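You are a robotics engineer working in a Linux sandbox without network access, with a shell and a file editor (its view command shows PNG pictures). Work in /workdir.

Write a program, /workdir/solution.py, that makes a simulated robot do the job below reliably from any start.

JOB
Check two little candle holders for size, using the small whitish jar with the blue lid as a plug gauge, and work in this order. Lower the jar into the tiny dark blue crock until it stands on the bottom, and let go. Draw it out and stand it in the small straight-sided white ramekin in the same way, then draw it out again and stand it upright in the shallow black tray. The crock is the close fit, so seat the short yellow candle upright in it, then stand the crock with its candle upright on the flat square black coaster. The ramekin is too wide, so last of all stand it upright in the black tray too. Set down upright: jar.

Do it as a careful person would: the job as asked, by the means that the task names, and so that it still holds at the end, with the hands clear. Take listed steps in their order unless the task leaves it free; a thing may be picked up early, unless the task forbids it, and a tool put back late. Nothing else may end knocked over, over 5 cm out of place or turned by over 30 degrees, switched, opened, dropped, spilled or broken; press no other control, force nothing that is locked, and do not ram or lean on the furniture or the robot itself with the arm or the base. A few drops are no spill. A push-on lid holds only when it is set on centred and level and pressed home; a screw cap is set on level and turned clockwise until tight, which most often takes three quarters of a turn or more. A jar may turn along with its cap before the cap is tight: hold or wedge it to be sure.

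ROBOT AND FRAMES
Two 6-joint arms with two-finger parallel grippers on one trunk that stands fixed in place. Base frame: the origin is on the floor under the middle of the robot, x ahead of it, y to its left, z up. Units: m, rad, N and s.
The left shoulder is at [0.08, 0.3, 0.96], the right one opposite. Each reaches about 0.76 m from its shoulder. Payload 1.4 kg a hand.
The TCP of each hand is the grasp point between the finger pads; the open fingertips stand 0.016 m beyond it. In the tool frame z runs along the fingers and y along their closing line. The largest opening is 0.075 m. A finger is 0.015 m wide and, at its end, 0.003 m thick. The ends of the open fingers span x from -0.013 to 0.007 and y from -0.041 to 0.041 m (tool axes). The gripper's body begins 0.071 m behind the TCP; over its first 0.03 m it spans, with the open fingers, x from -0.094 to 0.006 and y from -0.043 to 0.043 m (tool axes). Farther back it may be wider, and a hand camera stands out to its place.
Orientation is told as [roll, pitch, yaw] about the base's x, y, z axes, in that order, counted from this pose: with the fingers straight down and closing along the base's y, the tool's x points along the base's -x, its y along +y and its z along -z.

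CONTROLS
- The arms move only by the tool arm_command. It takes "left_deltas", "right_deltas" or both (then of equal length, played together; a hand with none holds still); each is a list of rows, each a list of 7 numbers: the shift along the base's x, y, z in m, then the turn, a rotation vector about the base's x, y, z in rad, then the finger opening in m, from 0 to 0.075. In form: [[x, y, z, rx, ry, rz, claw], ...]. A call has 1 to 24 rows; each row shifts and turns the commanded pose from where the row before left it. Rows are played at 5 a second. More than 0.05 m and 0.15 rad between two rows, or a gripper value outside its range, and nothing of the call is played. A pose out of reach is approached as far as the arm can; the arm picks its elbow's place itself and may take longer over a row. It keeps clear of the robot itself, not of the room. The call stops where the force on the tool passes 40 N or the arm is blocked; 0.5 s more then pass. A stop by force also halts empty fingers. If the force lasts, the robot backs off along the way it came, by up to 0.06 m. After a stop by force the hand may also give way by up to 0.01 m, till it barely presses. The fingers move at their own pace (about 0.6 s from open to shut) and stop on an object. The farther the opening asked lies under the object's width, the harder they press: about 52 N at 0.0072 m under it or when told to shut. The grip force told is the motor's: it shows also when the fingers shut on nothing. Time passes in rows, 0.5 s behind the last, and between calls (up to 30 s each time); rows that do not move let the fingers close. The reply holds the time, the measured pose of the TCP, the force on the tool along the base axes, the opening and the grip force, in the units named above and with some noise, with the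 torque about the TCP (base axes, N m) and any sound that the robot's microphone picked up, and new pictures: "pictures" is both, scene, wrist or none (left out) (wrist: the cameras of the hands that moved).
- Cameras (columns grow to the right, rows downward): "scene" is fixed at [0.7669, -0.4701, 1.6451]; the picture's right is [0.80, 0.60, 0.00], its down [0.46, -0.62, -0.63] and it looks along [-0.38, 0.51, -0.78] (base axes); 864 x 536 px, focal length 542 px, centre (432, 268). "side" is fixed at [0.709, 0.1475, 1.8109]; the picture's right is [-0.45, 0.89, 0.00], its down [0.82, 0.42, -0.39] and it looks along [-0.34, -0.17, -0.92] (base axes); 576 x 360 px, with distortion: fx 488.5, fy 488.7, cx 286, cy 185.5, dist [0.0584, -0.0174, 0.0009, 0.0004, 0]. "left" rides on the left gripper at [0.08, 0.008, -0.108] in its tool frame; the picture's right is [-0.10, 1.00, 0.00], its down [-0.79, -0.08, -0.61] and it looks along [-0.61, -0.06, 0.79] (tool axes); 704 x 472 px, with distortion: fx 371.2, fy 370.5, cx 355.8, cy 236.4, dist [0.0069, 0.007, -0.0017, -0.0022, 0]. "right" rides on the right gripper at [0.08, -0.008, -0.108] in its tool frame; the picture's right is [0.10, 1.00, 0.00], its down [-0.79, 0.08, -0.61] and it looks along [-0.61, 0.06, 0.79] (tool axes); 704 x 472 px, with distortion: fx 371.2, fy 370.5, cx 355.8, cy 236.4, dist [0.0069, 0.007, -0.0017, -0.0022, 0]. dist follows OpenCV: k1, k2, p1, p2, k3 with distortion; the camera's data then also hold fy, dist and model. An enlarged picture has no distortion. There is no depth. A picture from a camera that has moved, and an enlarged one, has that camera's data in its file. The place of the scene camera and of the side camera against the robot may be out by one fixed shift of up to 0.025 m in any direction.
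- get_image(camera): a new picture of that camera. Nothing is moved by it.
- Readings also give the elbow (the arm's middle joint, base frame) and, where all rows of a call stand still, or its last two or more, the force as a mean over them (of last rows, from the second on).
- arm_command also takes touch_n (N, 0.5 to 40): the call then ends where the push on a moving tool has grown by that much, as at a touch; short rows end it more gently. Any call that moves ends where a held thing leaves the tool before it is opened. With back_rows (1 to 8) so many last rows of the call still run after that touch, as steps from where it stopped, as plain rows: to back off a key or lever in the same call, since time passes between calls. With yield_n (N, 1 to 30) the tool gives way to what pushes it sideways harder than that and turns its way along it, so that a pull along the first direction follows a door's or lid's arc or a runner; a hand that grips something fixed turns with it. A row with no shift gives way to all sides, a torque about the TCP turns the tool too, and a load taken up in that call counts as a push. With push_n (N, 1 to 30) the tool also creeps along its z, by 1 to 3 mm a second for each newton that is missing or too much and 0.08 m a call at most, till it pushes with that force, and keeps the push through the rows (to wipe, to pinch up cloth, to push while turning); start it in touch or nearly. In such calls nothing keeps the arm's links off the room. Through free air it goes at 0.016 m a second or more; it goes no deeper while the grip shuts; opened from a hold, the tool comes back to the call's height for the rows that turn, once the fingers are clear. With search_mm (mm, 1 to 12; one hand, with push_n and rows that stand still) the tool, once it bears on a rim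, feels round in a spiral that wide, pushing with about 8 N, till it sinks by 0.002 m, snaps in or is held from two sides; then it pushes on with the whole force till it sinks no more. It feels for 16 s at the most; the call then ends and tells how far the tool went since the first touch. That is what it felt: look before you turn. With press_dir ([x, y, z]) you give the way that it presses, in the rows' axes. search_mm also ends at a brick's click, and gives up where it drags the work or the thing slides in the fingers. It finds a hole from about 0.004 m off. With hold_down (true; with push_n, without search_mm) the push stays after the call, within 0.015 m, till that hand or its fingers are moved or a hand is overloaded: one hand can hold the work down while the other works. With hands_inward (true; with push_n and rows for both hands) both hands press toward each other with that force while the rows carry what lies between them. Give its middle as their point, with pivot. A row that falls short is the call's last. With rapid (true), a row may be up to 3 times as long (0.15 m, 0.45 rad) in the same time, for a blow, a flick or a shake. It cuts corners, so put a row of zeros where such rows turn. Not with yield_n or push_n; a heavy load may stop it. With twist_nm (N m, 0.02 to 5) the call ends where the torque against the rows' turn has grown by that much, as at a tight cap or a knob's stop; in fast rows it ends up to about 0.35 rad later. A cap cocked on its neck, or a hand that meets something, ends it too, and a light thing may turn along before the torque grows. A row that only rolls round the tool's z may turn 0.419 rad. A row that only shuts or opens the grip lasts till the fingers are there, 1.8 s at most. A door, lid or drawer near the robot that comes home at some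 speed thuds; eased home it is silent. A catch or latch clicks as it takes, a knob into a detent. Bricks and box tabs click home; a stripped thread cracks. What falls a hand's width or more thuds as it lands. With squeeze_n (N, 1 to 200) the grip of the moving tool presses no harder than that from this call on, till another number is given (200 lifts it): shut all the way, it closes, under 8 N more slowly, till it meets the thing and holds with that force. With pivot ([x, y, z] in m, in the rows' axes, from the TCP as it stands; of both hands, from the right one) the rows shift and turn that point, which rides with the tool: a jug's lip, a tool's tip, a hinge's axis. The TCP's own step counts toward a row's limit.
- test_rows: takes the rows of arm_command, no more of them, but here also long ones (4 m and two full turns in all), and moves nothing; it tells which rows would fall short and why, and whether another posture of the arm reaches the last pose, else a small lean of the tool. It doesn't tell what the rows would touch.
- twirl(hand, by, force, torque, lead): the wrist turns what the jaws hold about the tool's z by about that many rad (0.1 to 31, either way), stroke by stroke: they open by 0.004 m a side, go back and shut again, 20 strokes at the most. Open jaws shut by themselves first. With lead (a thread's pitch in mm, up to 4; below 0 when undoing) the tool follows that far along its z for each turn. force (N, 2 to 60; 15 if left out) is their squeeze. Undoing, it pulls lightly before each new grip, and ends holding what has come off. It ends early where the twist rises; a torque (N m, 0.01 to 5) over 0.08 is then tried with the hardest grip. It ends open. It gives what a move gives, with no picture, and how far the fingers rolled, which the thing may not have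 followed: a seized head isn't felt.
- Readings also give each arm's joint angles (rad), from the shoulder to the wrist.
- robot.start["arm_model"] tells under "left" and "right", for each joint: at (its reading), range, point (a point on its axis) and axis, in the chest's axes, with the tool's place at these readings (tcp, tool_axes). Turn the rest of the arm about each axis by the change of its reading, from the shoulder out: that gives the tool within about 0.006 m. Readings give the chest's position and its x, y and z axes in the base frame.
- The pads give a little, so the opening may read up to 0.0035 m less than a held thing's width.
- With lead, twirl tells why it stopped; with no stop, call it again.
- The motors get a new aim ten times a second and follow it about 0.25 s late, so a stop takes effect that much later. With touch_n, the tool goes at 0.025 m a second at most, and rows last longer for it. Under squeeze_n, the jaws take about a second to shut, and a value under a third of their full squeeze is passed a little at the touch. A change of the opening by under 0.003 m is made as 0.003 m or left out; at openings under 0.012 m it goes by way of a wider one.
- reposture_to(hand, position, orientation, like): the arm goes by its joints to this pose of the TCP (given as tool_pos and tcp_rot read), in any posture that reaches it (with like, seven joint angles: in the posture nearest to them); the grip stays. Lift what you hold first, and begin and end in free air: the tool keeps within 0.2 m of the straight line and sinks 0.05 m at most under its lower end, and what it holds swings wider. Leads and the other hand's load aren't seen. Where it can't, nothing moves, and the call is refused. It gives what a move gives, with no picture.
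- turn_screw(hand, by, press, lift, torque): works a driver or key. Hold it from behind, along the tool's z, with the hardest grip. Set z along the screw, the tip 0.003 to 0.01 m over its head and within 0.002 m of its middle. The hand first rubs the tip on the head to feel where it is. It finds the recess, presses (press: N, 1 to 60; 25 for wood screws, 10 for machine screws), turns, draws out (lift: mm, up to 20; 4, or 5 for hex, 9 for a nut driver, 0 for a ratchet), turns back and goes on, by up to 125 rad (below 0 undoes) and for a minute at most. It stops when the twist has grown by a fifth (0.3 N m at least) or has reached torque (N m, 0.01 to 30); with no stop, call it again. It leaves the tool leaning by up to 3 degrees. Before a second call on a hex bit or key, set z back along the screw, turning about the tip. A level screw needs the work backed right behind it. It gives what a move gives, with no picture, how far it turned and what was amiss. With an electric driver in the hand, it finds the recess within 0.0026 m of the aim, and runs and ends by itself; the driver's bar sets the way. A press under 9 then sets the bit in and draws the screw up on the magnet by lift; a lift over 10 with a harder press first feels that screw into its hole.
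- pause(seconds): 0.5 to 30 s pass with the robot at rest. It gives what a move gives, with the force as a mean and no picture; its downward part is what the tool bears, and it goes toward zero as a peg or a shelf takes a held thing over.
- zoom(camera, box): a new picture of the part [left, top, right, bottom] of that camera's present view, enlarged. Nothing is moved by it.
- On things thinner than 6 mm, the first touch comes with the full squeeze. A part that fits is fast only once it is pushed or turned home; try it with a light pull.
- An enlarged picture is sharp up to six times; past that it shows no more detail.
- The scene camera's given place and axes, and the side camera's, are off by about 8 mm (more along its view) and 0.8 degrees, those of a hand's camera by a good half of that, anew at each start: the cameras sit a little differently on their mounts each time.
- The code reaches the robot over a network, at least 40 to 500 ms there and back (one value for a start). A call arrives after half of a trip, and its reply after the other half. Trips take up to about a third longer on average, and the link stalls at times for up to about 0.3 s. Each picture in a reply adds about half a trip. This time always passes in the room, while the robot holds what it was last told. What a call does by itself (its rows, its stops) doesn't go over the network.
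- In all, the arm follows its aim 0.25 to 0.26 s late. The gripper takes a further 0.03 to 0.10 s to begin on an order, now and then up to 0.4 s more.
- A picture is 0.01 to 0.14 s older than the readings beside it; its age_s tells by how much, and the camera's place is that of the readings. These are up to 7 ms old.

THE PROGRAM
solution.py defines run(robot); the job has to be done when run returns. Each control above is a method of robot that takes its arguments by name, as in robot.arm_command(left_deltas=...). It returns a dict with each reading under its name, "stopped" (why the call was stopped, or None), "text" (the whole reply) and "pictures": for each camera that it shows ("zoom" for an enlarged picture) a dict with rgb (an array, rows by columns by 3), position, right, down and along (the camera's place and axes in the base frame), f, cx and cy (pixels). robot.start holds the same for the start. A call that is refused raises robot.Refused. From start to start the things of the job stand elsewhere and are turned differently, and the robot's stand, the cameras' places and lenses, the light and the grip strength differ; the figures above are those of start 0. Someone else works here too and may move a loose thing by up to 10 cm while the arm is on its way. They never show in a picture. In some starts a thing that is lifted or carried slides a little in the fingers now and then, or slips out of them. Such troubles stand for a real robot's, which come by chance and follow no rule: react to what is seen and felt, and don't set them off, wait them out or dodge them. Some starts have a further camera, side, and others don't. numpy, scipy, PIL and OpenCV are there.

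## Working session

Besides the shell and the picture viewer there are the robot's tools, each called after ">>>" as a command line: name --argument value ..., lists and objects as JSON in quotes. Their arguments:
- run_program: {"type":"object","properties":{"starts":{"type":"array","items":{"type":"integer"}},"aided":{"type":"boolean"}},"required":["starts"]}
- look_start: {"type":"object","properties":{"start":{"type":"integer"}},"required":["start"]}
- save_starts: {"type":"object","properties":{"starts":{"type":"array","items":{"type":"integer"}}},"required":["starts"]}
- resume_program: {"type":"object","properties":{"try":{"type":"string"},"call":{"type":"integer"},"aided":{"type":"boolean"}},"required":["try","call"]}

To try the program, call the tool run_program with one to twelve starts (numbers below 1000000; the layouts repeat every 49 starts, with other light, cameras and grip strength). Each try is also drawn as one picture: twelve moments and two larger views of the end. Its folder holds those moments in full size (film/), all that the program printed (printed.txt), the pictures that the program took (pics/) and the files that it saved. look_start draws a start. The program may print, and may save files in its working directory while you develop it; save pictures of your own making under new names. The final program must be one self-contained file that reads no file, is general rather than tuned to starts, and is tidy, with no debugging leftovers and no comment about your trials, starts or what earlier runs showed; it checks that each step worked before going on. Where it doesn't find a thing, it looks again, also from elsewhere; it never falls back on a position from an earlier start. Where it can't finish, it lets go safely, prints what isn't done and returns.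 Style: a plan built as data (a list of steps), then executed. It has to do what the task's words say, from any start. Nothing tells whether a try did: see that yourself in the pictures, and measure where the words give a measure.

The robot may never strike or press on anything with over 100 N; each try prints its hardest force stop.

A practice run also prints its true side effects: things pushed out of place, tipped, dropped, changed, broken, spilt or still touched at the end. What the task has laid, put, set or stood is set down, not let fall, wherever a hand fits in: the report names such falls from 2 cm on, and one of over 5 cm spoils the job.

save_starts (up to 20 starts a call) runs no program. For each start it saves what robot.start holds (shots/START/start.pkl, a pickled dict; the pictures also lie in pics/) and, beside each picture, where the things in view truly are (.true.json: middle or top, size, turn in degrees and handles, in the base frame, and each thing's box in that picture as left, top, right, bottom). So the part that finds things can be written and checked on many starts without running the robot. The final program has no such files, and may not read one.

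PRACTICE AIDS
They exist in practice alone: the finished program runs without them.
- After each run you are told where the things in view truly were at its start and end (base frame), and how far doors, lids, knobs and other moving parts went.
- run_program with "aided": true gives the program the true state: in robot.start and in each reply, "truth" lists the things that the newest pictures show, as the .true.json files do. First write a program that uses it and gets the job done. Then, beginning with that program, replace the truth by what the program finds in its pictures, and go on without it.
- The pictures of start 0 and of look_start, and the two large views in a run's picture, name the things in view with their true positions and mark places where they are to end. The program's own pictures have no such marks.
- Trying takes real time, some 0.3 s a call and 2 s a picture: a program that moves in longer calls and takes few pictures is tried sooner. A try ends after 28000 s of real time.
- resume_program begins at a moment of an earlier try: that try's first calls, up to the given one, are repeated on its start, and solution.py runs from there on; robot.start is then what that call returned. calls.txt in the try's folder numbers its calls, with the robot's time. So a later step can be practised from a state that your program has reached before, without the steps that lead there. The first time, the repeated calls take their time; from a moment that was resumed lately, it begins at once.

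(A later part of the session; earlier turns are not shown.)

```bash
cd /workdir && cat src/1_shapes.py && cat src/6_work.py
```

```text
"""Checks two candle holders with a jar as plug gauge, then puts candle, crock and ramekin in their places.

The fixed cameras give a rough map of the things. Each hand's camera then fits models of them to the edges
in its pictures, which tells where the hand truly is and how the held thing sits in it. Lengths are in
metres and angles in radians; a pose is a 4 x 4 matrix.
"""
from collections import namedtuple
from contextlib import suppress

import cv2
import numpy as np
from scipy.spatial.transform import Rotation

Step = namedtuple('Step', 'thing onto leave_room_for', defaults=[None])

PLAN = [
    Step('jar', 'crock'),
    Step('jar', 'ramekin'),
    Step('jar', 'tray', leave_room_for='ramekin'),
    Step('candle', 'crock'),
    Step('crock', 'coaster'),
    Step('ramekin', 'tray'),
]

TABLE = 0.88
UP = np.array([0., 0., 1.])


class Setback(Exception):
    """Something did not go as expected; the step is taken up again from a fresh look."""


# ---------------------------------------------------------------- poses

def turn(vector):
    vector = np.array(vector, float)
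    if vector.ndim == 1:
        return cv2.Rodrigues(vector)[0]
    return Rotation.from_rotvec(vector.reshape(-1, 3)).as_matrix().reshape(vector.shape + (3,))


def twist_between(start, end):
    """The shift and the turn, along the base's axes, from one pose to another."""
    return np.r_[(end - start)[:3, 3], Rotation.from_matrix(end[:3, :3] @ start[:3, :3].T).as_rotvec()]


def frame(position=(0, 0, 0), axes=np.eye(3)):
    pose = np.zeros(np.broadcast_shapes(np.shape(position)[:-1], np.shape(axes)[:-2]) + (4, 4))
    pose[..., :3, :3], pose[..., :3, 3], pose[..., 3, 3] = axes, position, 1
    return pose


def inverse(pose):
    axes = np.swapaxes(pose[..., :3, :3], -1, -2)
    return frame(-(axes @ pose[..., :3, 3:])[..., 0], axes)


def apply(pose, points):
    """The points moved by a pose, or by each of a stack of poses."""
    origin = pose[:3, 3] if pose.ndim == 2 else pose[..., None, :3, 3]
    return np.asarray(points) @ np.swapaxes(pose[..., :3, :3], -1, -2) + origin


def twisted(pose, twist, about=np.zeros(3)):
    """The pose shifted and turned along the outer axes; `about` is the centre of the turn in its own frame."""
    twist = np.asarray(twist, float)
    axes = turn(twist[..., 3:]) @ pose[..., :3, :3]
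    return frame(pose[..., :3, 3] + twist[..., :3] + (pose[..., :3, :3] - axes) @ about, axes)


def spin(angle):
    return frame(axes=turn(np.multiply.outer(angle, UP)))


def shifted(pose, shift):
    return frame(pose[..., :3, 3] + shift, pose[..., :3, :3])


def dot(a, b):
    return (a * b).sum(-1)


def angle_between(a, b, axis):
    return np.arctan2(dot(np.cross(a, b), axis), dot(a, b))


def unit(vector):
    return vector / np.maximum(np.linalg.norm(vector, axis=-1, keepdims=True), 1e-12)


def ramp(value, zero, one):
    return np.clip((value - zero) / (one - zero), 0, 1)


def lean(pose):
    return np.arccos(np.clip(pose[2, 2], -1, 1))


def upright(pose):
    return lean(pose) < 0.17


def mm(values):
    return np.array(values, float) / 1000


# ---------------------------------------------------------------- the things

BLUE, YELLOW, WHITE, DARK, GREY, WOOD = range(6)


class Shape:
    """A profile of (radius, height) corners, in mm, swept round an axis or round a rectangular core.

    `creases` are the corners that show as lines, and `paint` gives the colour of the band after a corner.
    """

    def __init__(self, profile, sides, creases, paint, core=(0, 0)):
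        self.profile, self.core, self.paint = mm(profile), mm(core), paint
        self.rim, self.height = self.profile.max(0)
        self.floor = self.profile[-1, 1]
        self.radius = self.rim + np.linalg.norm(self.core)
        self.middle = UP * self.height / 2
        if self.core.any():
            quarter = np.linspace(0, np.pi / 2, sides // 4)
            angles = np.concatenate([quarter + k * np.pi / 2 for k in range(4)])
            hubs = np.repeat([[1, 1], [-1, 1], [-1, -1], [1, -1]], sides // 4, 0) * self.core
        else:
            angles, hubs = np.arange(sides) * 2 * np.pi / sides, np.zeros((sides, 2))
        ring = np.c_[np.cos(angles), np.sin(angles)]
        self.grid = grid = np.array([np.c_[hubs * (r > 0) + r * ring, np.full(sides, z)] for r, z in self.profile])
        corners = np.c_[[[1, 1], [-1, 1], [-1, -1], [1, -1]] * (self.core + self.rim + 0.012), np.zeros(4)]
        border = np.linspace(corners, np.roll(corners, 1, 0), 6, endpoint=False).reshape(-1, 3)
        self.surround = border if self.core.any() else border[:0]
        self.after = after = np.roll(grid, -1, 1)
        self.areas = np.cross(after[1:] - grid[:-1], grid[1:] - after[:-1])
        face = np.arange((len(grid) - 1) * sides).reshape(-1, sides)
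        rings = np.arange(1, len(grid) - 1)
        self.ends = np.r_[np.stack([grid[1:-1], after[1:-1]], 2).reshape(-1, 2, 3),
                          np.stack([grid[1:-2], grid[2:-1]], 2).reshape(-1, 2, 3)]
        self.faces = np.r_[np.stack([face[:-1], face[1:]], 2).reshape(-1, 2),
                           np.stack([np.roll(face, 1, 1)[1:-1], face[1:-1]], 2).reshape(-1, 2)]
        self.crease = np.r_[np.repeat(np.isin(rings, creases), sides), np.zeros((len(rings) - 1) * sides, bool)]
        section = np.zeros((int(self.height * 4000) + 12, int(self.rim * 4000) + 12), np.uint8)
        flats = 1 if self.core.any() else np.cos(np.pi / sides)
        cv2.fillPoly(section, [np.round(self.profile * [flats, 1] * 4000 + [0, 4]).astype(np.int32)], 1)
        self.section = cv2.erode(section, np.ones((3, 3), np.uint8)).astype(bool)

    def lowest(self, place):
        return apply(place, self.grid.reshape(-1, 3))[:, 2].min()

    def toppled(self, count):
        """Poses in which the thing lies on its side over the origin, in so many directions."""
        pose = frame(axes=turn([0, np.pi / 2, 0])) @ frame(-self.middle)
        return spin(np.arange(count) * 2 * np.pi / count) @ shifted(pose, -UP * self.lowest(pose))

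    def off_axis(self, points):
        beyond = np.maximum(np.abs(points[..., :2]) - self.core, 0)
        return np.hypot(beyond[..., 0], beyond[..., 1])

    def distance(self, points):
        """Roughly how far the points lie from the thing; only a tray counts as open on top."""
        off, z = self.off_axis(points), points[..., 2]
        aside, above = off - self.rim, np.maximum(z - self.height, -z)
        if self.core.any() and self.floor < self.height:
            inside = np.minimum(np.hypot(self.inset(points), np.maximum(above, 0)), z - self.floor)
            return np.where(off < self.profile[-2, 0], inside, np.hypot(np.maximum(aside, 0), np.maximum(above, 0)))
        return np.hypot(np.maximum(aside, 0), np.maximum(above, 0)) + np.minimum(np.maximum(aside, above), 0)

    def inset(self, points):
        """How far inside the edge of the floor the points lie, seen from above."""
        inward = np.maximum((self.core - np.abs(points[..., :2])).min(-1), 0)
        return self.profile[-2, 0] - self.off_axis(points) + inward

    def hides(self, points, eye):
        """Which of the points this shape hides from the eye, all in its own frame."""
        way = unit(eye - points)
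        size = np.hypot(self.radius, self.height / 2)
        nearest = np.einsum('ij,ij->i', self.middle - points, way)
        near = np.linalg.norm(points + way * nearest[:, None] - self.middle, axis=1) < size
        steps = np.maximum(nearest[near] - size, 0.001)[:, None] + np.arange(0, 2 * size, 0.0015)
        probes = points[near, None] + way[near, None] * steps[..., None]
        rows, cols = self.section.shape
        solid = self.section[np.clip(np.round(probes[..., 2] * 4000).astype(int) + 4, 0, rows - 1),
                             np.minimum(np.round(self.off_axis(probes) * 4000).astype(int), cols - 1)]
        hidden = np.zeros(len(points), bool)
        hidden[near] = (solid & (steps < np.linalg.norm(eye - points[near], axis=1)[:, None])).any(1)
        return hidden

    def edges(self, eye, count):
        """Points on the outlines and creases that face the eye, and the edge's direction at each."""
        facing = np.einsum('ijk,ik->ij', self.areas.reshape(-1, 3)[self.faces], eye - self.ends.mean(1)) > 0
        ends = self.ends[(facing[:, 0] != facing[:, 1]) | (self.crease & facing.all(1))]
        total = np.cumsum(np.linalg.norm(ends[:, 1] - ends[:, 0], axis=1))
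        at = np.arange(0.5, count) * total[-1] / count
        k = np.searchsorted(total, at)
        way = unit(ends[k, 1] - ends[k, 0])
        points = ends[k, 1] - way * (total[k] - at)[:, None]
        seen = ~self.hides(points, eye)
        return points[seen], way[seen]

    def spots(self, eye, count):
        """Points on the coloured faces that the eye sees, and the colour of each."""
        paint = np.array([self.paint.get(band, -1) for band in range(len(self.areas))])
        shown = np.maximum(np.einsum('ijk,ijk->ij', self.areas, eye - self.grid[1:]), 0) * (paint >= 0)[:, None]
        total = np.cumsum(shown)
        band, side = np.unravel_index(np.searchsorted(total, np.arange(0.5, count) * total[-1] / count), shown.shape)
        s, t = np.random.default_rng(0).uniform(0.15, 0.85, (2, count, 1))
        low, high = (self.grid[b, side] * (1 - s) + self.after[b, side] * s for b in (band, band + 1))
        points = np.r_[low * (1 - t) + high * t, self.surround]
        colours = np.r_[paint[band], np.full(len(self.surround), WOOD)]
        seen = ~self.hides(points, eye) & (colours >= 0)
        return points[seen], colours[seen]


SHAPES = {
    'crock': Shape([(0, 0), (22.2, 0), (25.1, 2.1), (27.85, 54.5), (25.7, 56), (23.7, 54.5), (22, 6), (0, 6)],
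                   32, [3, 5], {2: BLUE, 3: BLUE, 4: BLUE, 5: BLUE}),
    'ramekin': Shape([(0, 0), (36.1, 0), (36.1, 35.3), (32, 38.2), (27.7, 35.3), (27.7, 8), (0, 8)],
                     32, [2, 4], {2: WHITE, 3: WHITE, 4: WHITE}),
    'jar': Shape([(0, 0), (19, 0), (21.2, 2.6), (21.2, 57.6), (18, 62.9), (18.6, 63), (18.6, 74.6), (0, 74.6)],
                 12, [5, 6], {5: BLUE, 6: BLUE}),
    'candle': Shape([(0, 0), (20, 0), (20, 49.5), (0, 49.5)], 12, [2], {1: YELLOW, 2: YELLOW}),
    'tray': Shape([(0, 0), (9, 0), (11.5, 2.7), (12, 23.5), (10.5, 24.4), (9, 23.5), (8, 3.6), (0, 3.6)],
                  16, [], {2: DARK, 3: DARK, 4: DARK, 5: DARK, 6: GREY}, core=(98, 53)),
    'coaster': Shape([(0, 0), (4.8, 0), (4.8, 6.4), (1.2, 7.8), (0, 7.8)], 12, [], {3: DARK}, core=(40, 40)),
}


# ---------------------------------------------------------------- doing the job

PARKING_TURNS = np.radians([70, 35, 0, 100])
WIDTHS = {'jar': (0.04, 0.044), 'candle': (0.037, 0.042), 'crock': (0.052, 0.058), 'ramekin': (0.065, 0.0735)}
ROUNDS, ATTEMPTS = 40, 9


class Worker:
    def __init__(self, robot):
        self.robot, self.hands = robot, [Hand(robot, side) for side in ('left', 'right')]
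        self.bench = Bench(robot, self.hands)
        self.planner, self.made = Planner(self.bench, self.hands), set()
        self.bench.watch(View(robot.start['pictures']['scene']), self.bench.camera, SURE)

    def hand_with(self, name):
        return next((hand for hand in self.hands if name in hand.load), None)

    # ---- getting about

    @staticmethod
    def aloft(hand, heading, distance, height, tilt=0.5):
        position = [*hand.base[:2] + distance * np.array([np.cos(heading), np.sin(heading)]), TABLE + height]
        return stance(frame(position), heading, seat_for(tilt, 0))

    def parking(self, hand, choice):
        """A pose out of the way, over the table if the hand is loaded; the first choice hides least of the things."""
        eye, places = self.bench.camera[:3, 3], [place[:3, 3] for place in self.bench.places.values()]
        rays = unit(np.array([[0.5, 0, TABLE]] + places) - eye)
        if hand.load:
            poses = [stance(frame([*spot[:2], TABLE + 0.045]), np.arctan2(*(spot - hand.base)[1::-1]), hand.load[hand.held])
                     for spot in self.planner.spots(hand.held, None)]
            poses = [pose for pose in poses if hand.posture(pose).spare > 0.02
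                     and self.planner.clearance(pose, self.planner.body(hand), ()) > 0.02] or [hand.pose]
        else:
            poses = [self.aloft(hand, angle * np.sign(hand.base[1]), 0.25, 0.17) for angle in PARKING_TURNS]

        def hiding(tool):
            return ramp(np.linalg.norm(np.cross(hand.limbs(tool)[:, None] - eye, rays), axis=-1).min(0), 0.16, 0.04).sum()

        return sorted(poses, key=hiding)[choice * len(poses) // len(PARKING_TURNS)]

    def travel(self, hand, end):
        for _ in range(2):
            if hand.follow(self.planner.route(hand, end)):
                return
        raise Setback(f'the {hand.side} hand was stopped on its way')

    def park(self, hand, choice=0):
        if hand.parked != choice:
            self.travel(hand, self.parking(hand, choice))
            hand.parked = choice

    def get_ready(self):
        """Lifts the hands over the table's edge and maps the table."""
        for hand in self.hands:
            hand.follow([shifted(hand.pose, UP * max(TABLE + 0.11 - hand.pose[2, 3], 0)), self.parking(hand, 0)])
            hand.parked = 0
        self.bench.places.clear()
        self.survey()
        view = self.bench.scene_view()
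        self.bench.level_camera(view)
        self.planner.find_table_spots(view)

    def viewpoints(self):
        """Pictures of the table with their cameras' poses: past the arms in several postures, then from the hands."""
        for choice in range(3):
            for hand in self.hands:
                with suppress(Setback):
                    self.park(hand, choice)
            yield self.bench.scene_view(), self.bench.camera
        for hand in self.hands:
            self.park(hand)
        for hand in [hand for hand in self.hands if not hand.load]:
            for heading in np.radians([20, -15, -50]) * np.sign(hand.base[1]):
                with suppress(Setback):
                    self.travel(hand, self.aloft(hand, heading, 0.28, 0.15, tilt=0.25))
                yield hand.view(), hand.pose @ hand.mount
            self.park(hand)

    def survey(self):
        """Finds every thing that is not in a hand; for what stays hidden, looks again from elsewhere."""
        missing = [name for name in SURE if not self.hand_with(name)]
        for view, camera in self.viewpoints():
            missing = self.bench.watch(view, camera, missing, anywhere=True)
            if not missing:
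                return
        for name in missing:
            if name not in self.bench.refuted:
                raise self.bench.missed(name)

    def take_bearings(self, hand, name):
        """A first look from well above the things, to learn how far the hand's readings are out."""
        x, y = self.bench.places[name][:2, 3] - hand.base[:2]
        self.travel(hand, self.aloft(hand, np.arctan2(y, x), np.clip(np.hypot(x, y) - 0.15, 0.25, 0.42), 0.14))
        self.bench.watch(self.bench.scene_view(), self.bench.camera, list(self.bench.places))
        self.bench.look(hand, name)

    def arrive(self, hand, tool, name):
        """Goes to a pose near the named thing, and makes sure that the thing is still there."""
        bench = self.bench
        expected = bench.places.get(name)
        self.travel(hand, tool)
        bench.watch(bench.scene_view(), bench.camera, list(bench.places))
        if name and np.linalg.norm((bench.places[name] - expected)[:2, 3]) > 0.02:
            raise Setback(f'the {name} has been moved')
        bench.look(hand, name)

    # ---- taking and setting down

    def pick_up(self, hand, name, seat):
        bench = self.bench
        heading = self.planner.heading(hand, name, bench.places[name], seat)

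        def short_of_it(back, up):
            return stood_off(stance(bench.places[name], heading, seat), back, up)

        self.arrive(hand, short_of_it(0.06, 0.045), name)
        hand.go(short_of_it(0.025, 0.015))
        bench.look(hand, name)
        hand.go(short_of_it(0, 0), within=0.002)
        (narrowest, widest), up = WIDTHS[name], 0
        for tries_left in 3, 2, 1, 0:
            bench.look(hand, name)
            hand.go(short_of_it(0, up), within=0.001)
            hand.grip(0)
            if narrowest - 0.003 * (not tries_left) < hand.opening < widest:
                break
            if not tries_left or hand.opening < EMPTY:
                raise Setback(f'the fingers did not close on the {name}')
            up += 0.002 if hand.opening >= widest else -0.002
            hand.grip(OPEN)
        group, seat = bench.group(name), inverse(hand.pose) @ bench.places[name]
        seat[1, 3] -= apply(seat, UP * GRIP_HEIGHTS[name][0])[1]
        hand.load = {other: seat @ offset for other, offset in group.items()}
        for other in group:
            del bench.places[other]
        self.draw_out(hand)

    def drop_to_rest(self, hand):
        """The shift that brings the load down onto what is under it."""
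        place = hand.pose @ hand.load[hand.held]
        return (self.bench.rested(hand.held, place) - place)[:3, 3]

    def draw_out(self, hand):
        """Lifts the load straight up until it is clear of what it was in or on."""
        name, start = hand.held, hand.pose
        rise = self.drop_to_rest(hand)[2] + self.bench.depth(name, start @ hand.load[name]) + 0.018
        for _ in range(10):
            risen = hand.pose[2, 3] - start[2, 3]
            if risen > rise - 0.003:
                return
            hand.follow([shifted(start, UP * min(risen + 0.015, rise + 0.002))], stride=0.012)
        raise Setback(f'the {name} does not come free')

    def set_down(self, hand, move):
        bench, planner, name, holder = self.bench, self.planner, hand.held, move.holder

        def goal():
            return planner.goal(holder, move.spot) @ move.attitude

        heading, depth = planner.heading(hand, name, goal(), hand.load[name]), bench.depth(name, goal())

        def above_it(up):
            return shifted(stance(goal(), heading, hand.load[name]), UP * up)

        outlook = planner.outlook(hand, above_it(depth + 0.013), holder)
        self.arrive(hand, shifted(above_it(depth + 0.013), outlook), holder)
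        hand.go(shifted(above_it(depth + 0.011), 0.45 * outlook))
        bench.look(hand, holder, close=True)
        for up in (depth + 0.005, depth - 0.012) if holder in SNUG else (0.012,):
            hand.go(above_it(up), touch_n=TOUCH)
            bench.look(hand, holder, close=True)
        fingertips = apply(above_it(0), FINGER_POINTS)[:, 2].min()
        drop = max(bench.level(holder) + depth + 0.001 - fingertips, 0) if holder in SNUG else 0
        if holder == 'crock':
            hand.go(above_it(0.022), within=0.002, touch_n=TOUCH)
        if drop > 0.003:
            hand.go(above_it(drop), within=0.002, touch_n=TOUCH)
        else:
            hand.follow([above_it(0.005)], stride=0.004, touch_n=TOUCH)
            hand.lower_onto(goal()[2, 3] + drop)
        self.let_go(hand)
        bench.look(hand, name, loose=True, close=True)
        place, rested = bench.places[name], bench.rested(name, bench.places[name])
        if bench.holder(name, place) != holder or not alike(place, goal()) or abs((place - rested)[2, 3]) > 0.006:
            raise bench.missed(name)
        bench.put(bench.group(name), rested)
        if holder:
            bench.refuted.pop(name, None)

    def let_go(self, hand):
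        """Opens the fingers and draws them back; what they held is taken to be under them."""
        start, name, load, hand.load = hand.pose, hand.held, hand.load, {}
        if load:
            group = {other: inverse(load[name]) @ seat for other, seat in load.items()}
            self.bench.put(group, self.bench.rested(name, start @ load[name]))
        hand.grip(OPEN)
        hand.follow([stood_off(start, 0.01, 0.02), stood_off(start, 0.055, 0.045)], stride=0.012)

    def get_rid(self, hand):
        """Frees the hand without a look; a load that it still has is first lowered onto the table by touch."""
        with suppress(Setback):
            if hand.laden:
                self.draw_out(hand)
                self.park(hand)
                hand.follow([shifted(hand.pose, self.drop_to_rest(hand))], stride=0.005, touch_n=TOUCH)
        self.bench.refuted.update({name: [] for name in hand.load})
        self.let_go(hand)

    # ---- the steps

    def errand(self, step, put_aside):
        """The step itself, or what has to be stood on the table first: a thing in hand, or one that has toppled."""
        for hand in self.hands:
            if hand.load and (put_aside or hand.held != step.thing):
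                return Step(hand.held, None)
        for name in step.onto, step.thing:
            if name in self.bench.places and not upright(self.bench.places[name]):
                return Step(name, None)
        return step

    def make(self, move):
        hand = move.grip.hand
        if move.effort > UNWORKABLE:
            raise Setback(f'no hand can move the {move.name}')
        for other in self.hands:
            if other is not hand:
                self.park(other)
        if not hand.load:
            self.pick_up(hand, move.name, move.grip.seat)
        self.set_down(hand, move)

    def carry_out(self, step, put_aside):
        """Makes moves until the step is done."""
        for _ in range(7):
            if self.holds_good(step) and SHAPES[step.thing].height < SHAPES[step.onto].height - SHAPES[step.onto].floor:
                return
            move = self.planner.next_move(self.errand(step, put_aside))
            if not move.grip.hand.looks:
                self.take_bearings(move.grip.hand, move.name)
                continue
            self.make(move)
            if move.holder:
                return
            if self.bench.unsteady(move.name) and upright(move.attitude):
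                self.survey()
        raise Setback(f'the {step.thing} gets no nearer to the {step.onto}')

    def holds_good(self, step):
        """Whether the step's thing stands upright where the step puts it."""
        if self.hand_with(step.thing):
            return step.onto in self.hand_with(step.thing).load
        place = self.bench.places.get(step.thing)
        return place is not None and upright(place) and self.bench.holder(step.thing, place) == step.onto

    def pending(self, plan):
        """The steps not yet made, after those whose result has to last but has come undone."""
        lasting = {step.thing: step for step in plan}.values()
        return [step for step in plan if step not in self.made or (step in lasting and not self.holds_good(step))]

    def recover(self, failures):
        """Gets the hands clear, with what they still hold, and maps the table afresh."""
        for hand in self.hands:
            if hand.laden and failures % 4:
                self.draw_out(hand)
            elif hand.load or hand.order != OPEN or self.planner.clearance(hand.pose, FINGER_POINTS, ()) < 0.02:
                self.get_rid(hand)
            if failures % 3 == 0 and not hand.load:
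                hand.forget_bearings()
        self.survey()

    def work(self, plan):
        """Goes through the plan, and checks at its end that all of it still holds; returns what is not done."""
        failures = 0
        for _ in range(ROUNDS):
            self.planner.whim, self.bench.leniency = max(failures - 1, 0), 0.03 * failures
            try:
                if self.planner.table_spots is None:
                    self.get_ready()
                elif failures:
                    self.recover(failures)
                elif not self.pending(plan):
                    self.survey()
                if not self.pending(plan):
                    break
                step = self.pending(plan)[0]
                self.carry_out(step, put_aside=failures % 3 == 0)
                self.made.add(step)
                failures = 0
            except (Setback, self.robot.Refused) as trouble:
                print(f'Setback: {trouble}.')
                failures += 1
                if failures == ATTEMPTS:
                    break
        return self.pending(plan)

    def stand_down(self):
        """Sets down whatever is still in a hand, and gets the hands clear."""
        for hand in self.hands:
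            with suppress(Setback, self.robot.Refused):
                if hand.load or hand.order != OPEN:
                    self.get_rid(hand)
                self.park(hand)


def run(robot):
    worker = Worker(robot)
    undone = worker.work(PLAN)
    worker.stand_down()
    for step in undone:
        print(f'Not done: standing the {step.thing} in or on the {step.onto}.')
```

```bash
cd /workdir && cat src/3_arm.py && cat src/4_bench.py
```

```text
# ---------------------------------------------------------------- the arms

DOWN = np.diag([-1., 1., -1.])
OPEN, EMPTY = 0.075, 0.02
SQUEEZE, TOUCH = 35, 20
UPPER_ARM, FOREARM, ELBOW_CRANK, WRIST_LINK, SHOULDER_OUT = 0.264, 0.2524, 0.24, 0.0739, 0.02
WRIST = mm([-44, 0, -166.4])
FINGER = mm([(6, 31, -63), (6, 24.7, -53.4), (5.5, 7.5, -11.2), (5.5, 2.75, 15.9), (-0.3, 0.5, 18.6),
             (-10.9, -0.2, 10.9), (-50.3, 2.1, -34.2), (-85, 2, -72)])
PALM = mm([(6, -70, -62), (6, 70, -62), (6, 70, -110), (6, -70, -110)])
# How far the readings may be out: at each joint, by the map's own shift and turn, and by what varies with posture.
FLAWS = np.r_[0.015, 0.02, 0.025, 0.04, 0.04, 0.04, [0.012] * 3, 0.008, 0.008, 0.015, [0.003] * 3, [0.01] * 3]
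Posture = namedtuple('Posture', 'angles axes points spare')


def both_fingers(points, opening):
    return [(points + [0, opening / 2, 0]) * [1, side, 1] for side in (-1, 1)]


class OpenFingers:
    """The edges of the open fingers, as an item that can be fitted to the hand's own picture."""

    def __init__(self):
        lines = [(finger[k], finger[k + 1] - finger[k], np.linspace(0.12, end, count))
                 for finger in both_fingers(FINGER, OPEN)
                 for k, end, count in ((1, 0.88, 48), (2, 0.88, 24), (4, 0.88, 15), (5, 0.7, 48))]
        self.points = np.concatenate([start + way * t[:, None] for start, way, t in lines])
        self.ways = np.concatenate([np.tile(unit(way), (len(t), 1)) for _, way, t in lines])

    def edges(self, eye, count):
        return self.points, self.ways

    def spots(self, eye, count):
        return np.zeros((0, 3)), np.zeros(0, int)


class Hand:
    """One arm. `read` is the tool's pose as the motors tell it, and `pose` where it truly is on the map."""

    def __init__(self, robot, side):
        self.robot, self.side = robot, side
        model = robot.start['arm_model'][side]
        self.limits = np.delete(model['range'], 2, 0)
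        self.base = robot.start['chest position'] + np.r_[model['point'][0][:2], model['point'][1][2]]
        self.order, self.load = OPEN, {}
        self.read = self.opening = self.parked = self.last_view = None
        self.forget_bearings()
        self.take_readings(robot.start)
        self.mount = self.told_mount = inverse(self.read) @ View(robot.start['pictures'][side]).pose

    @property
    def held(self):
        return next(iter(self.load), None)

    @property
    def laden(self):
        return bool(self.load) and self.opening > EMPTY

    def forget_bearings(self):
        self.flaws, self.doubt, self.looks = np.zeros(len(FLAWS)), np.diag(FLAWS ** 2), 0

    def take_readings(self, reply):
        axes = Rotation.from_euler('xyz', reply[self.side + '_tcp_rot']).as_matrix() @ DOWN
        before, self.read = self.read, frame(reply[self.side + '_tool_pos'], axes)
        self.opening = reply[self.side + '_opening']
        if before is not None:
            travel = np.linalg.norm(twist_between(before, self.read) * [1, 1, 1, 0.25, 0.25, 0.25])
            kept = np.where(np.arange(len(FLAWS)) < 12, np.exp(-travel / 20), np.exp(-travel / 0.4))
            self.flaws *= kept
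            self.doubt = self.doubt * np.outer(kept, kept) + np.diag(FLAWS ** 2 * (1 - kept ** 2))

    def posture(self, tools):
        """The joints that give each pose of the tool, and roughly how far it could go on before a limit."""
        x, z = tools[..., :3, 0], tools[..., :3, 2]
        wrist = tools[..., :3, 3] + tools[..., :3, :3] @ WRIST
        out = unit((wrist - self.base) * [1, 1, 0])
        across = np.cross(UP, out)
        hinge = unit(np.cross(across, z))
        link = np.cross(hinge, across)
        shoulder, knuckle = self.base + SHOULDER_OUT * out, wrist - WRIST_LINK * link
        span = np.linalg.norm(knuckle - shoulder, axis=-1, keepdims=True)
        lift = np.arccos(np.clip((UPPER_ARM ** 2 + span ** 2 - FOREARM ** 2) / (2 * UPPER_ARM * span), -1, 1))
        upper = (np.cos(lift) * (knuckle - shoulder) + np.sin(lift) * np.cross(knuckle - shoulder, across)) / span
        elbow = shoulder + UPPER_ARM * upper
        angles = np.stack([np.arctan2(out[..., 1], out[..., 0]), angle_between(UP, upper, across),
                           angle_between(upper, knuckle - elbow, across) + ELBOW_CRANK,
                           angle_between(knuckle - elbow, link, across) - ELBOW_CRANK,
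                           angle_between(link, z, hinge) + np.pi / 2, angle_between(hinge, x, z)], -1)
        play = np.minimum(angles - self.limits[:, 0], self.limits[:, 1] - angles)[..., [0, 1, 3, 4, 5]].min(-1)
        play = np.minimum(play, self.limits[2, 1] - angles[..., 2])
        return Posture(angles, np.stack(np.broadcast_arrays(UP, across, across, across, hinge, z), -2),
                       np.stack(np.broadcast_arrays(self.base, shoulder, elbow, knuckle, wrist, wrist), -2),
                       np.minimum(UPPER_ARM + FOREARM - span[..., 0], 0.1 * play))

    def by_joints(self, start, end, shares):
        """The poses of the tool while all joints turn evenly from one pose to another."""
        first, last = self.posture(np.array([start, end])).angles
        angles = first + np.outer(shares, last - first) + [0, 0, -ELBOW_CRANK, ELBOW_CRANK, -np.pi / 2, 0]
        links = [[SHOULDER_OUT, 0, 0], UPPER_ARM * UP, FOREARM * UP, WRIST_LINK * UP, np.zeros(3), -WRIST]
        tools = frame(self.base)
        for angle, axis, link in zip(angles.T, np.eye(3)[[2, 1, 1, 1, 0, 2]], links):
            tools = tools @ frame(axes=turn(np.outer(angle, axis))) @ frame(link)
        return tools

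    def limbs(self, tool):
        """Points along the middle of the arm, from the shoulder to the fingers."""
        joints = np.r_[self.posture(tool).points[1:5], apply(tool, mm([(-20, 0, -80), (-5, 0, -20)]))]
        return np.linspace(joints[:-1], joints[1:], 10).reshape(-1, 3)

    def leverage(self, tools):
        """The twist of the tool that each of the flaws gives."""
        joints, tip = self.posture(tools), tools[..., None, :3, 3]
        by_joint = np.concatenate([np.cross(joints.axes, tip - joints.points), joints.axes], -1)
        local = np.broadcast_to(np.eye(6), by_joint.shape)
        by_map = local.copy()
        by_map[..., 3:, :3] = np.cross(np.eye(3), tip - [0.5, 0, TABLE])
        return np.swapaxes(np.concatenate([by_joint, by_map, local], -2), -1, -2)

    @property
    def pose(self):
        return twisted(self.read, self.leverage(self.read) @ self.flaws)

    def as_read(self, tools, rounds=3):
        """What the motors will read when the tool truly has these poses."""
        read = tools
        for _ in range(rounds):
            read = twisted(tools, -self.leverage(read) @ self.flaws)
        return read

    def spread(self):
        """A matrix that turns six unit deviations into the twist by which the tool may be off `pose`."""
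        leverage = self.leverage(self.read)
        return np.linalg.cholesky(leverage @ self.doubt @ leverage.T + np.diag([3e-4] * 3 + [1e-3] * 3) ** 2)

    def learn(self, deviations, doubt):
        """Takes in a measurement of the tool's true pose, given in the units of `spread`."""
        gain = self.doubt @ self.leverage(self.read).T @ np.linalg.inv(self.spread()).T
        seen = twisted(self.pose, self.spread() @ deviations)
        self.flaws += gain @ deviations
        self.flaws[12:] += twist_between(self.pose, seen)
        self.doubt -= gain @ (np.eye(6) - doubt) @ gain.T
        self.looks += 1

    def command(self, rows, **options):
        """Plays rows of six numbers; tells whether they ran to their end."""
        for first in range(0, len(rows), 24):
            deltas = [[*map(float, row), self.order] for row in rows[first:first + 24]]
            reply = self.robot.arm_command(**{self.side + '_deltas': deltas}, **options)
            self.take_readings(reply)
            if self.load and not self.laden:
                raise Setback(f'the {self.held} has slipped out of the fingers')
            if reply['stopped'] or 'out of reach' in reply['text']:
                return False
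        return True

    def follow(self, tools, stride=0.025, **options):
        """Moves through poses on the map."""
        self.parked, rows, last = None, [], self.read
        for tool in self.as_read(np.array(tools)):
            step = twist_between(last, tool)
            count = int(max(np.linalg.norm(step[:3]) / stride, np.linalg.norm(step[3:]) / 0.13)) + 1
            rows, last = rows + [step / count] * count, tool
        return self.command(rows, **options)

    def gap_to(self, tool):
        twist = twist_between(self.pose, tool)
        return np.linalg.norm(twist[:3] * [1, 1, 0.6]) + 0.05 * np.linalg.norm(twist[3:])

    def go(self, tool, within=0.0015, stride=0.012, **options):
        """Moves straight to a pose on the map, and makes up for what the soft joints fall short by."""
        twist, stops = twist_between(self.pose, tool), 0
        if self.gap_to(tool) > 0.004:
            share = max(1 - 0.008 / max(np.linalg.norm(twist[:3]), 1e-6), 0.5)
            stops += not self.follow([twisted(self.pose, twist * share)], stride, **options)
        for _ in range(4 if within > 0.001 else 7):
            if self.gap_to(tool) > within and stops < 2:
                stops += not self.follow([tool], stride, **options)
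        if self.gap_to(tool) > 0.01:
            raise Setback(f'the {self.side} hand was held up')

    def lower_onto(self, level):
        """Sinks until the load bears on a floor at about this height, and then eases off."""
        idle = 0
        for _ in range(10):
            before = self.read[2, 3]
            self.command([[0, 0, -0.003, 0, 0, 0]] * 2, touch_n=TOUCH)
            idle = idle + 1 if before - self.read[2, 3] < 0.0015 else 0
            down = (self.pose @ self.load[self.held])[2, 3] < level + 0.0035
            if idle > (0 if down else 3):
                break
        self.command([[0, 0, 0.004, 0, 0, 0]] * max(idle, 1))
        if not down:
            raise Setback(f'the {self.held} does not go down')

    def grip(self, opening):
        self.order = opening
        self.command(np.zeros((6 if opening == 0 else 4, 6)), squeeze_n=SQUEEZE)

    def view(self):
        """A new picture from the hand's camera, with the hand itself masked."""
        view = View(self.robot.get_image(camera=self.side)['pictures'][self.side])
        self.read = view.pose @ inverse(self.told_mount)
        if not self.looks and not self.load and self.opening > OPEN - 0.002:
            self.find_mount(view)
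        for part in both_fingers(np.r_[FINGER, mm([(6, 31, -85)])], self.opening) + [PALM]:
            cv2.fillPoly(view.blocked, [np.round(view.pixels(apply(inverse(self.mount), part))).astype(np.int32)], 1)
        view.blocked = cv2.dilate(view.blocked, np.ones((7, 7), np.uint8))
        self.last_view = view
        return view

    def find_mount(self, view):
        """Finds how the camera truly sits on the hand, from where the fingers show in its picture."""
        fingers, sigma = OpenFingers(), np.array([0.003, 0.003, 0.005, 0.005, 0.005, 0.005])

        def scene(x):
            return [(fingers, inverse(self.told_mount @ twisted(np.eye(4), x)))]

        shifts = np.mgrid[-10:10.1:1, -10:10.1:1, -16:16.1:2].reshape(3, -1).T / 1000
        points, layers, weights = pattern(view, scene(np.zeros(6)), [0])
        score = view.lookup(view.pixels(points[::3] - shifts[:, None]), layers[::3], 3) @ weights[::3]
        tries = [fit(view, scene, [0], sigma, (6, 4, 3, 2, 2), np.r_[shift, 0, 0, 0])[0]
                 for shift in shifts[np.argsort(-score)[:60:4]]]
        self.mount = inverse(scene(max(tries, key=lambda x: match(view, scene(x), 0).quality))[0][1])


# ---------------------------------------------------------------- the map of the things

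AREA = (0.05, 0.89, -0.6, 0.72)
HOLDERS = ['crock', 'ramekin', 'coaster', 'tray']
SNUG = HOLDERS[:2]
SURE = {'ramekin': 0.7, 'crock': 0.58, 'candle': 0.74, 'jar': 0.66, 'tray': 0.58, 'coaster': 0.76}
YAWS = {'tray': np.arange(20) * np.pi / 20, 'coaster': np.arange(6) * np.pi / 12}
WICK = mm(np.mgrid[-3:3.1:0.4, -3:3.1:0.4, 50:53.1:1.5].reshape(3, -1).T)


def alike(place, other):
    return np.linalg.norm((place - other)[:3, 3]) < 0.02 and place[:3, 2] @ other[:3, 2] > 0.9


class Bench:
    """Where the things are that are not in a hand.

    A thing in `refuted` has gone astray and may have toppled; its entry lists where it was sought in vain.
    """

    def __init__(self, robot, hands):
        self.robot, self.hands, self.places, self.refuted, self.leniency = robot, hands, {}, {}, 0
        self.camera = View(robot.start['pictures']['scene']).pose

    def holder(self, name, place):
        """What the thing is in or on if it is at this place; None for the table."""
        for other in HOLDERS[HOLDERS.index(name) + 1 if name in HOLDERS else 0:]:
            if other in self.places:
                shape, there = SHAPES[other], self.places[other]
                middle = apply(inverse(there) @ place, SHAPES[name].middle)
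                if shape.inset(middle) > 0 and (upright(there) or 0 < middle[2] < shape.height):
                    return other

    def level(self, holder):
        return self.places[holder][2, 3] + SHAPES[holder].floor if holder else TABLE

    def rested(self, name, place):
        """The place brought down onto what is under it, and straightened if it is nearly upright."""
        if upright(place):
            place = frame(place[:3, 3]) @ spin(np.arctan2(place[1, 0], place[0, 0]))
        return shifted(place, UP * (self.level(self.holder(name, place)) - SHAPES[name].lowest(place)))

    def depth(self, name, place):
        """How far the thing has to rise from this place to be clear of what it stands in."""
        holder = self.holder(name, place)
        return SHAPES[holder].height - SHAPES[holder].floor if holder else 0

    def group(self, name):
        """The thing and what stands in it and goes along with it, each with its pose in the thing's frame."""
        riders = [other for other, place in self.places.items() if self.holder(other, place) == name and name in SNUG]
        return {name: np.eye(4), **{other: inverse(self.places[name]) @ self.places[other] for other in riders}}

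    def carrier(self, name):
        """The thing itself, or the holder that it stands snugly in."""
        holder = self.holder(name, self.places[name]) if name else None
        return holder if holder in SNUG else name

    def possible(self, name, place, others):
        """Whether the thing can be at this place, given where the others are."""
        if name in HOLDERS:
            return name in SNUG or not self.holder(name, place)
        return all(other in HOLDERS or np.linalg.norm((place - there)[:2, 3]) > 0.03 for other, there in others.items())

    def unsteady(self, name):
        return name in self.refuted and name not in YAWS

    def missed(self, name):
        """Notes that the thing is not where the map has it, and returns the setback."""
        if name in self.places:
            self.refuted.setdefault(name, []).append(self.places[name])
        return Setback(f'the {name} is not where it should be')

    def put(self, group, place):
        self.places.update({name: place @ seat for name, seat in group.items()})

    def scene_view(self):
        """A new picture from the scene camera, with the arms and their loads masked."""
        view, back = View(self.robot.get_image(camera='scene')['pictures']['scene']), inverse(self.camera)
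        for hand in self.hands:
            loads = [apply(hand.pose @ seat, SHAPES[name].middle) for name, seat in hand.load.items()]
            for point in apply(back, [*hand.limbs(hand.pose), *loads]):
                centre = tuple(np.round(view.pixels(point)).astype(int).tolist())
                cv2.circle(view.blocked, centre, int(0.045 * view.focal[0] / max(point[2], 0.1)), 1, -1)
        return view

    def examine(self, view, camera, group, place, enlarged=False):
        """How well a group of things shows near a place, and where it fits the picture best."""
        name, back = next(iter(group)), inverse(camera)
        shape, others = SHAPES[name], {n: p for n, p in self.places.items() if n not in group}

        def scene(x):
            return ([(SHAPES[n], back @ twisted(place, x, shape.middle) @ seat) for n, seat in group.items()]
                    + [(SHAPES[n], back @ p) for n, p in others.items()])

        reaches = (12, 9, 6, 4, 3, 2, 2) if enlarged or shape.core.any() else (5, 4, 3, 2, 2)
        tipping = 0.2 if self.unsteady(name) else 1e-4
        x, _ = fit(view, scene, range(len(group)), [0.02, 0.02, 0.015, tipping, tipping, 0.2], reaches)
        quality, shown, _ = match(view, scene(x), 0)
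        found = twisted(place, x, shape.middle)
        ray = apply(found, shape.middle) - camera[:3, 3]
        found = shifted(found, ray * (shape.lowest(place) - shape.lowest(found)) / ray[2])
        return quality * min(1, shown + 0.45) * self.possible(name, found, others), found

    def find(self, view, camera, name, box, least):
        """Searches a box of the table for the thing, and puts it on the map if it shows well enough."""
        group, on_table = self.group(name), frame(UP * TABLE)
        items = [(SHAPES[n], seat) for n, seat in group.items()]
        guesses = sweep(view, camera, items, on_table @ spin(YAWS.get(name, np.zeros(1))), box, 5)
        guesses += [self.places[holder] for holder in SNUG if holder in self.places and name not in HOLDERS]
        if self.unsteady(name):
            guesses += sweep(view, camera, items, on_table @ SHAPES[name].toppled(16), self.around(name, 0.24), 10)
        found = [self.examine(view, camera, group, self.rested(name, guess)) for guess in guesses]
        found = [(quality - 0.1 * sum(alike(place, other) for other in self.refuted.get(name, ())), place)
                 for quality, place in found if quality >= least]
        if found:
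            self.put(group, self.rested(name, max(found, key=lambda entry: entry[0])[1]))
        return bool(found)

    def look_closer(self, view, name):
        """Tells from an enlarged part of the scene camera's view how a thing lies that may have toppled."""
        shape, group, half = SHAPES[name], self.group(name), view.size // 8
        middle = apply(self.places[name], shape.middle)
        centre = np.clip(view.pixels(apply(inverse(self.camera), middle)), half, view.size - half)
        box = np.r_[centre - half, centre + half].astype(int).tolist()
        view = View(self.robot.zoom(camera='scene', box=box)['pictures']['zoom'])
        guesses = [shifted(pose, middle - apply(pose, shape.middle)) for pose in [np.eye(4), *shape.toppled(16)]]
        found = [self.examine(view, self.camera, group, self.rested(name, guess), enlarged=True) for guess in guesses]
        quality, place = max(found, key=lambda entry: entry[0])
        if quality > 0.55:
            self.put(group, self.rested(name, self.wick_up(view, place) if name == 'candle' else place))

    def wick_up(self, view, place):
        """The candle's place, turned end for end if the picture shows that its wick is at the other end."""
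        ends = [place, place @ twisted(np.eye(4), [0, 0, 0, np.pi, 0, 0], SHAPES['candle'].middle)]
        for near, far in ends, ends[::-1]:
            if unit(apply(inverse(near), self.camera[:3, 3]))[2] > 0.33:
                colours = view.colours(view.pixels(apply(inverse(self.camera) @ near, WICK))) * view.contrast
                return near if np.linalg.norm(colours - np.median(colours, 0), axis=1).max() > 12 else far
        return place

    def around(self, name, reach):
        return np.repeat(self.places[name][:2, 3], 2) + [-reach, reach - 0.001] * 2

    def watch(self, view, camera, names, anywhere=False):
        """Brings the places of the things up to date; returns those that the picture does not show.

        A thing is sought near its place on the map, unless it has none, or is astray and `anywhere` is set.
        """
        unseen = []
        for name in names:
            box, least = AREA, SURE[name] - self.leniency
            if name in self.places and not (anywhere and name in self.refuted):
                group, place = self.group(name), self.places[name]
                quality, found = self.examine(view, camera, group, place)
                if quality >= SURE[name]:
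                    if np.linalg.norm(twist_between(place, found) * [1, 1, 0, 0, 0, SHAPES[name].core[0]]) > 0.009:
                        self.put(group, self.rested(name, found))
                    continue
                box, least = self.around(name, 0.12), max(SURE[name], quality + 0.15)
            if not self.find(view, camera, name, box, least):
                unseen.append(name)
            elif self.unsteady(name) and camera is self.camera:
                self.look_closer(view, name)
        return unseen

    def level_camera(self, view):
        """Corrects the scene camera's height and slant from the sizes and shapes of the things on the table."""
        names = list(self.places)

        def places(x):
            return [twisted(self.places[n], [a, b, 0, 0, 0, c]) for n, (a, b, c) in zip(names, x[6:].reshape(-1, 3))]

        def scene(x):
            back = inverse(twisted(self.camera, x[:6]))
            return [(SHAPES[n], back @ place) for n, place in zip(names, places(x))]

        x, _ = fit(view, scene, range(len(names)), [0.011] * 3 + [0.008] * 3 + [0.2] * 3 * len(names), (5, 4, 3, 2, 2))
        self.camera, self.places = twisted(self.camera, x[:6]), dict(zip(names, places(x)))

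    def look(self, hand, name, loose=False, close=False):
        """Takes a picture with the hand, and corrects the hand's pose, its load and the map by it.

        The named thing has to show in it, unless it is too `close` for that. If `loose`, it is not taken
        to stand level on anything.
        """
        view, pose, spread = hand.view(), hand.pose, hand.spread()
        back = inverse(pose @ hand.mount)
        near = [n for n, place in self.places.items() if n == name or self.within_view(view, n, back @ place)]
        root = self.carrier(name)
        seats, names, held = hand.load, list(hand.load) + near, len(hand.load)
        sigma = np.concatenate([np.ones(6), [0.004, 0.001, 0.004, 0.015, 0.06, 0.015, 0.2]]
                               + [[0.004, 0.004, 0.006, 0.08, 0.08, 0.2] if (loose and n == name) or self.unsteady(n) else
                                  [0.003, 0.003, 0.0003, 0.001, 0.001, 0.02 if n in YAWS else 0.2] for n in near])

        def load(x):
            slip = twisted(np.eye(4), x[6:12])
            return {n: slip @ seat @ spin(x[12]) for n, seat in seats.items()}

        def places(x):
            return {n: twisted(self.places[n], t, SHAPES[n].middle) for n, t in zip(near, x[13:].reshape(-1, 6))}

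        def scene(x):
            back = inverse(twisted(pose, spread @ x[:6]) @ hand.mount)
            return ([(SHAPES[n], inverse(hand.mount) @ seat) for n, seat in load(x).items()]
                    + [(SHAPES[n], back @ place) for n, place in places(x).items()])

        x, target = np.zeros(len(sigma)), [names.index(n) for n in self.group(root) if n in names]
        if held:
            seats = load(seek(view, scene, range(held), sigma, x))
        if target and close and share_shown(view, scene(x), target[0]) < 0.25:
            name = None
        elif target:
            x = seek(view, scene, target, sigma, x)
        x, _ = fit(view, scene, range(len(names)), sigma, (8, 5, 3), x)
        agreeing = [k for k in range(len(names)) if k < held or k in target or match(view, scene(x), k).quality > 0.4]
        x, doubt = fit(view, scene, agreeing, sigma, (3, 2, 2), x)
        for n in filter(None, (hand.held, name)):
            if match(view, scene(x), names.index(n)).edges < 0.57 - self.leniency:
                raise self.missed(n)
        hand.learn(x[:6], doubt[:6, :6])
        hand.load = load(x)
        self.places.update(places(x))

    @staticmethod
    def within_view(view, name, pose):
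        middle = apply(pose, SHAPES[name].middle)
        margin = view.focal[0] * SHAPES[name].radius / max(middle[2], 0.05)
        return middle[2] > 0.03 and (np.abs(view.pixels(middle) - view.size / 2) < view.size / 2 + margin).all()
```

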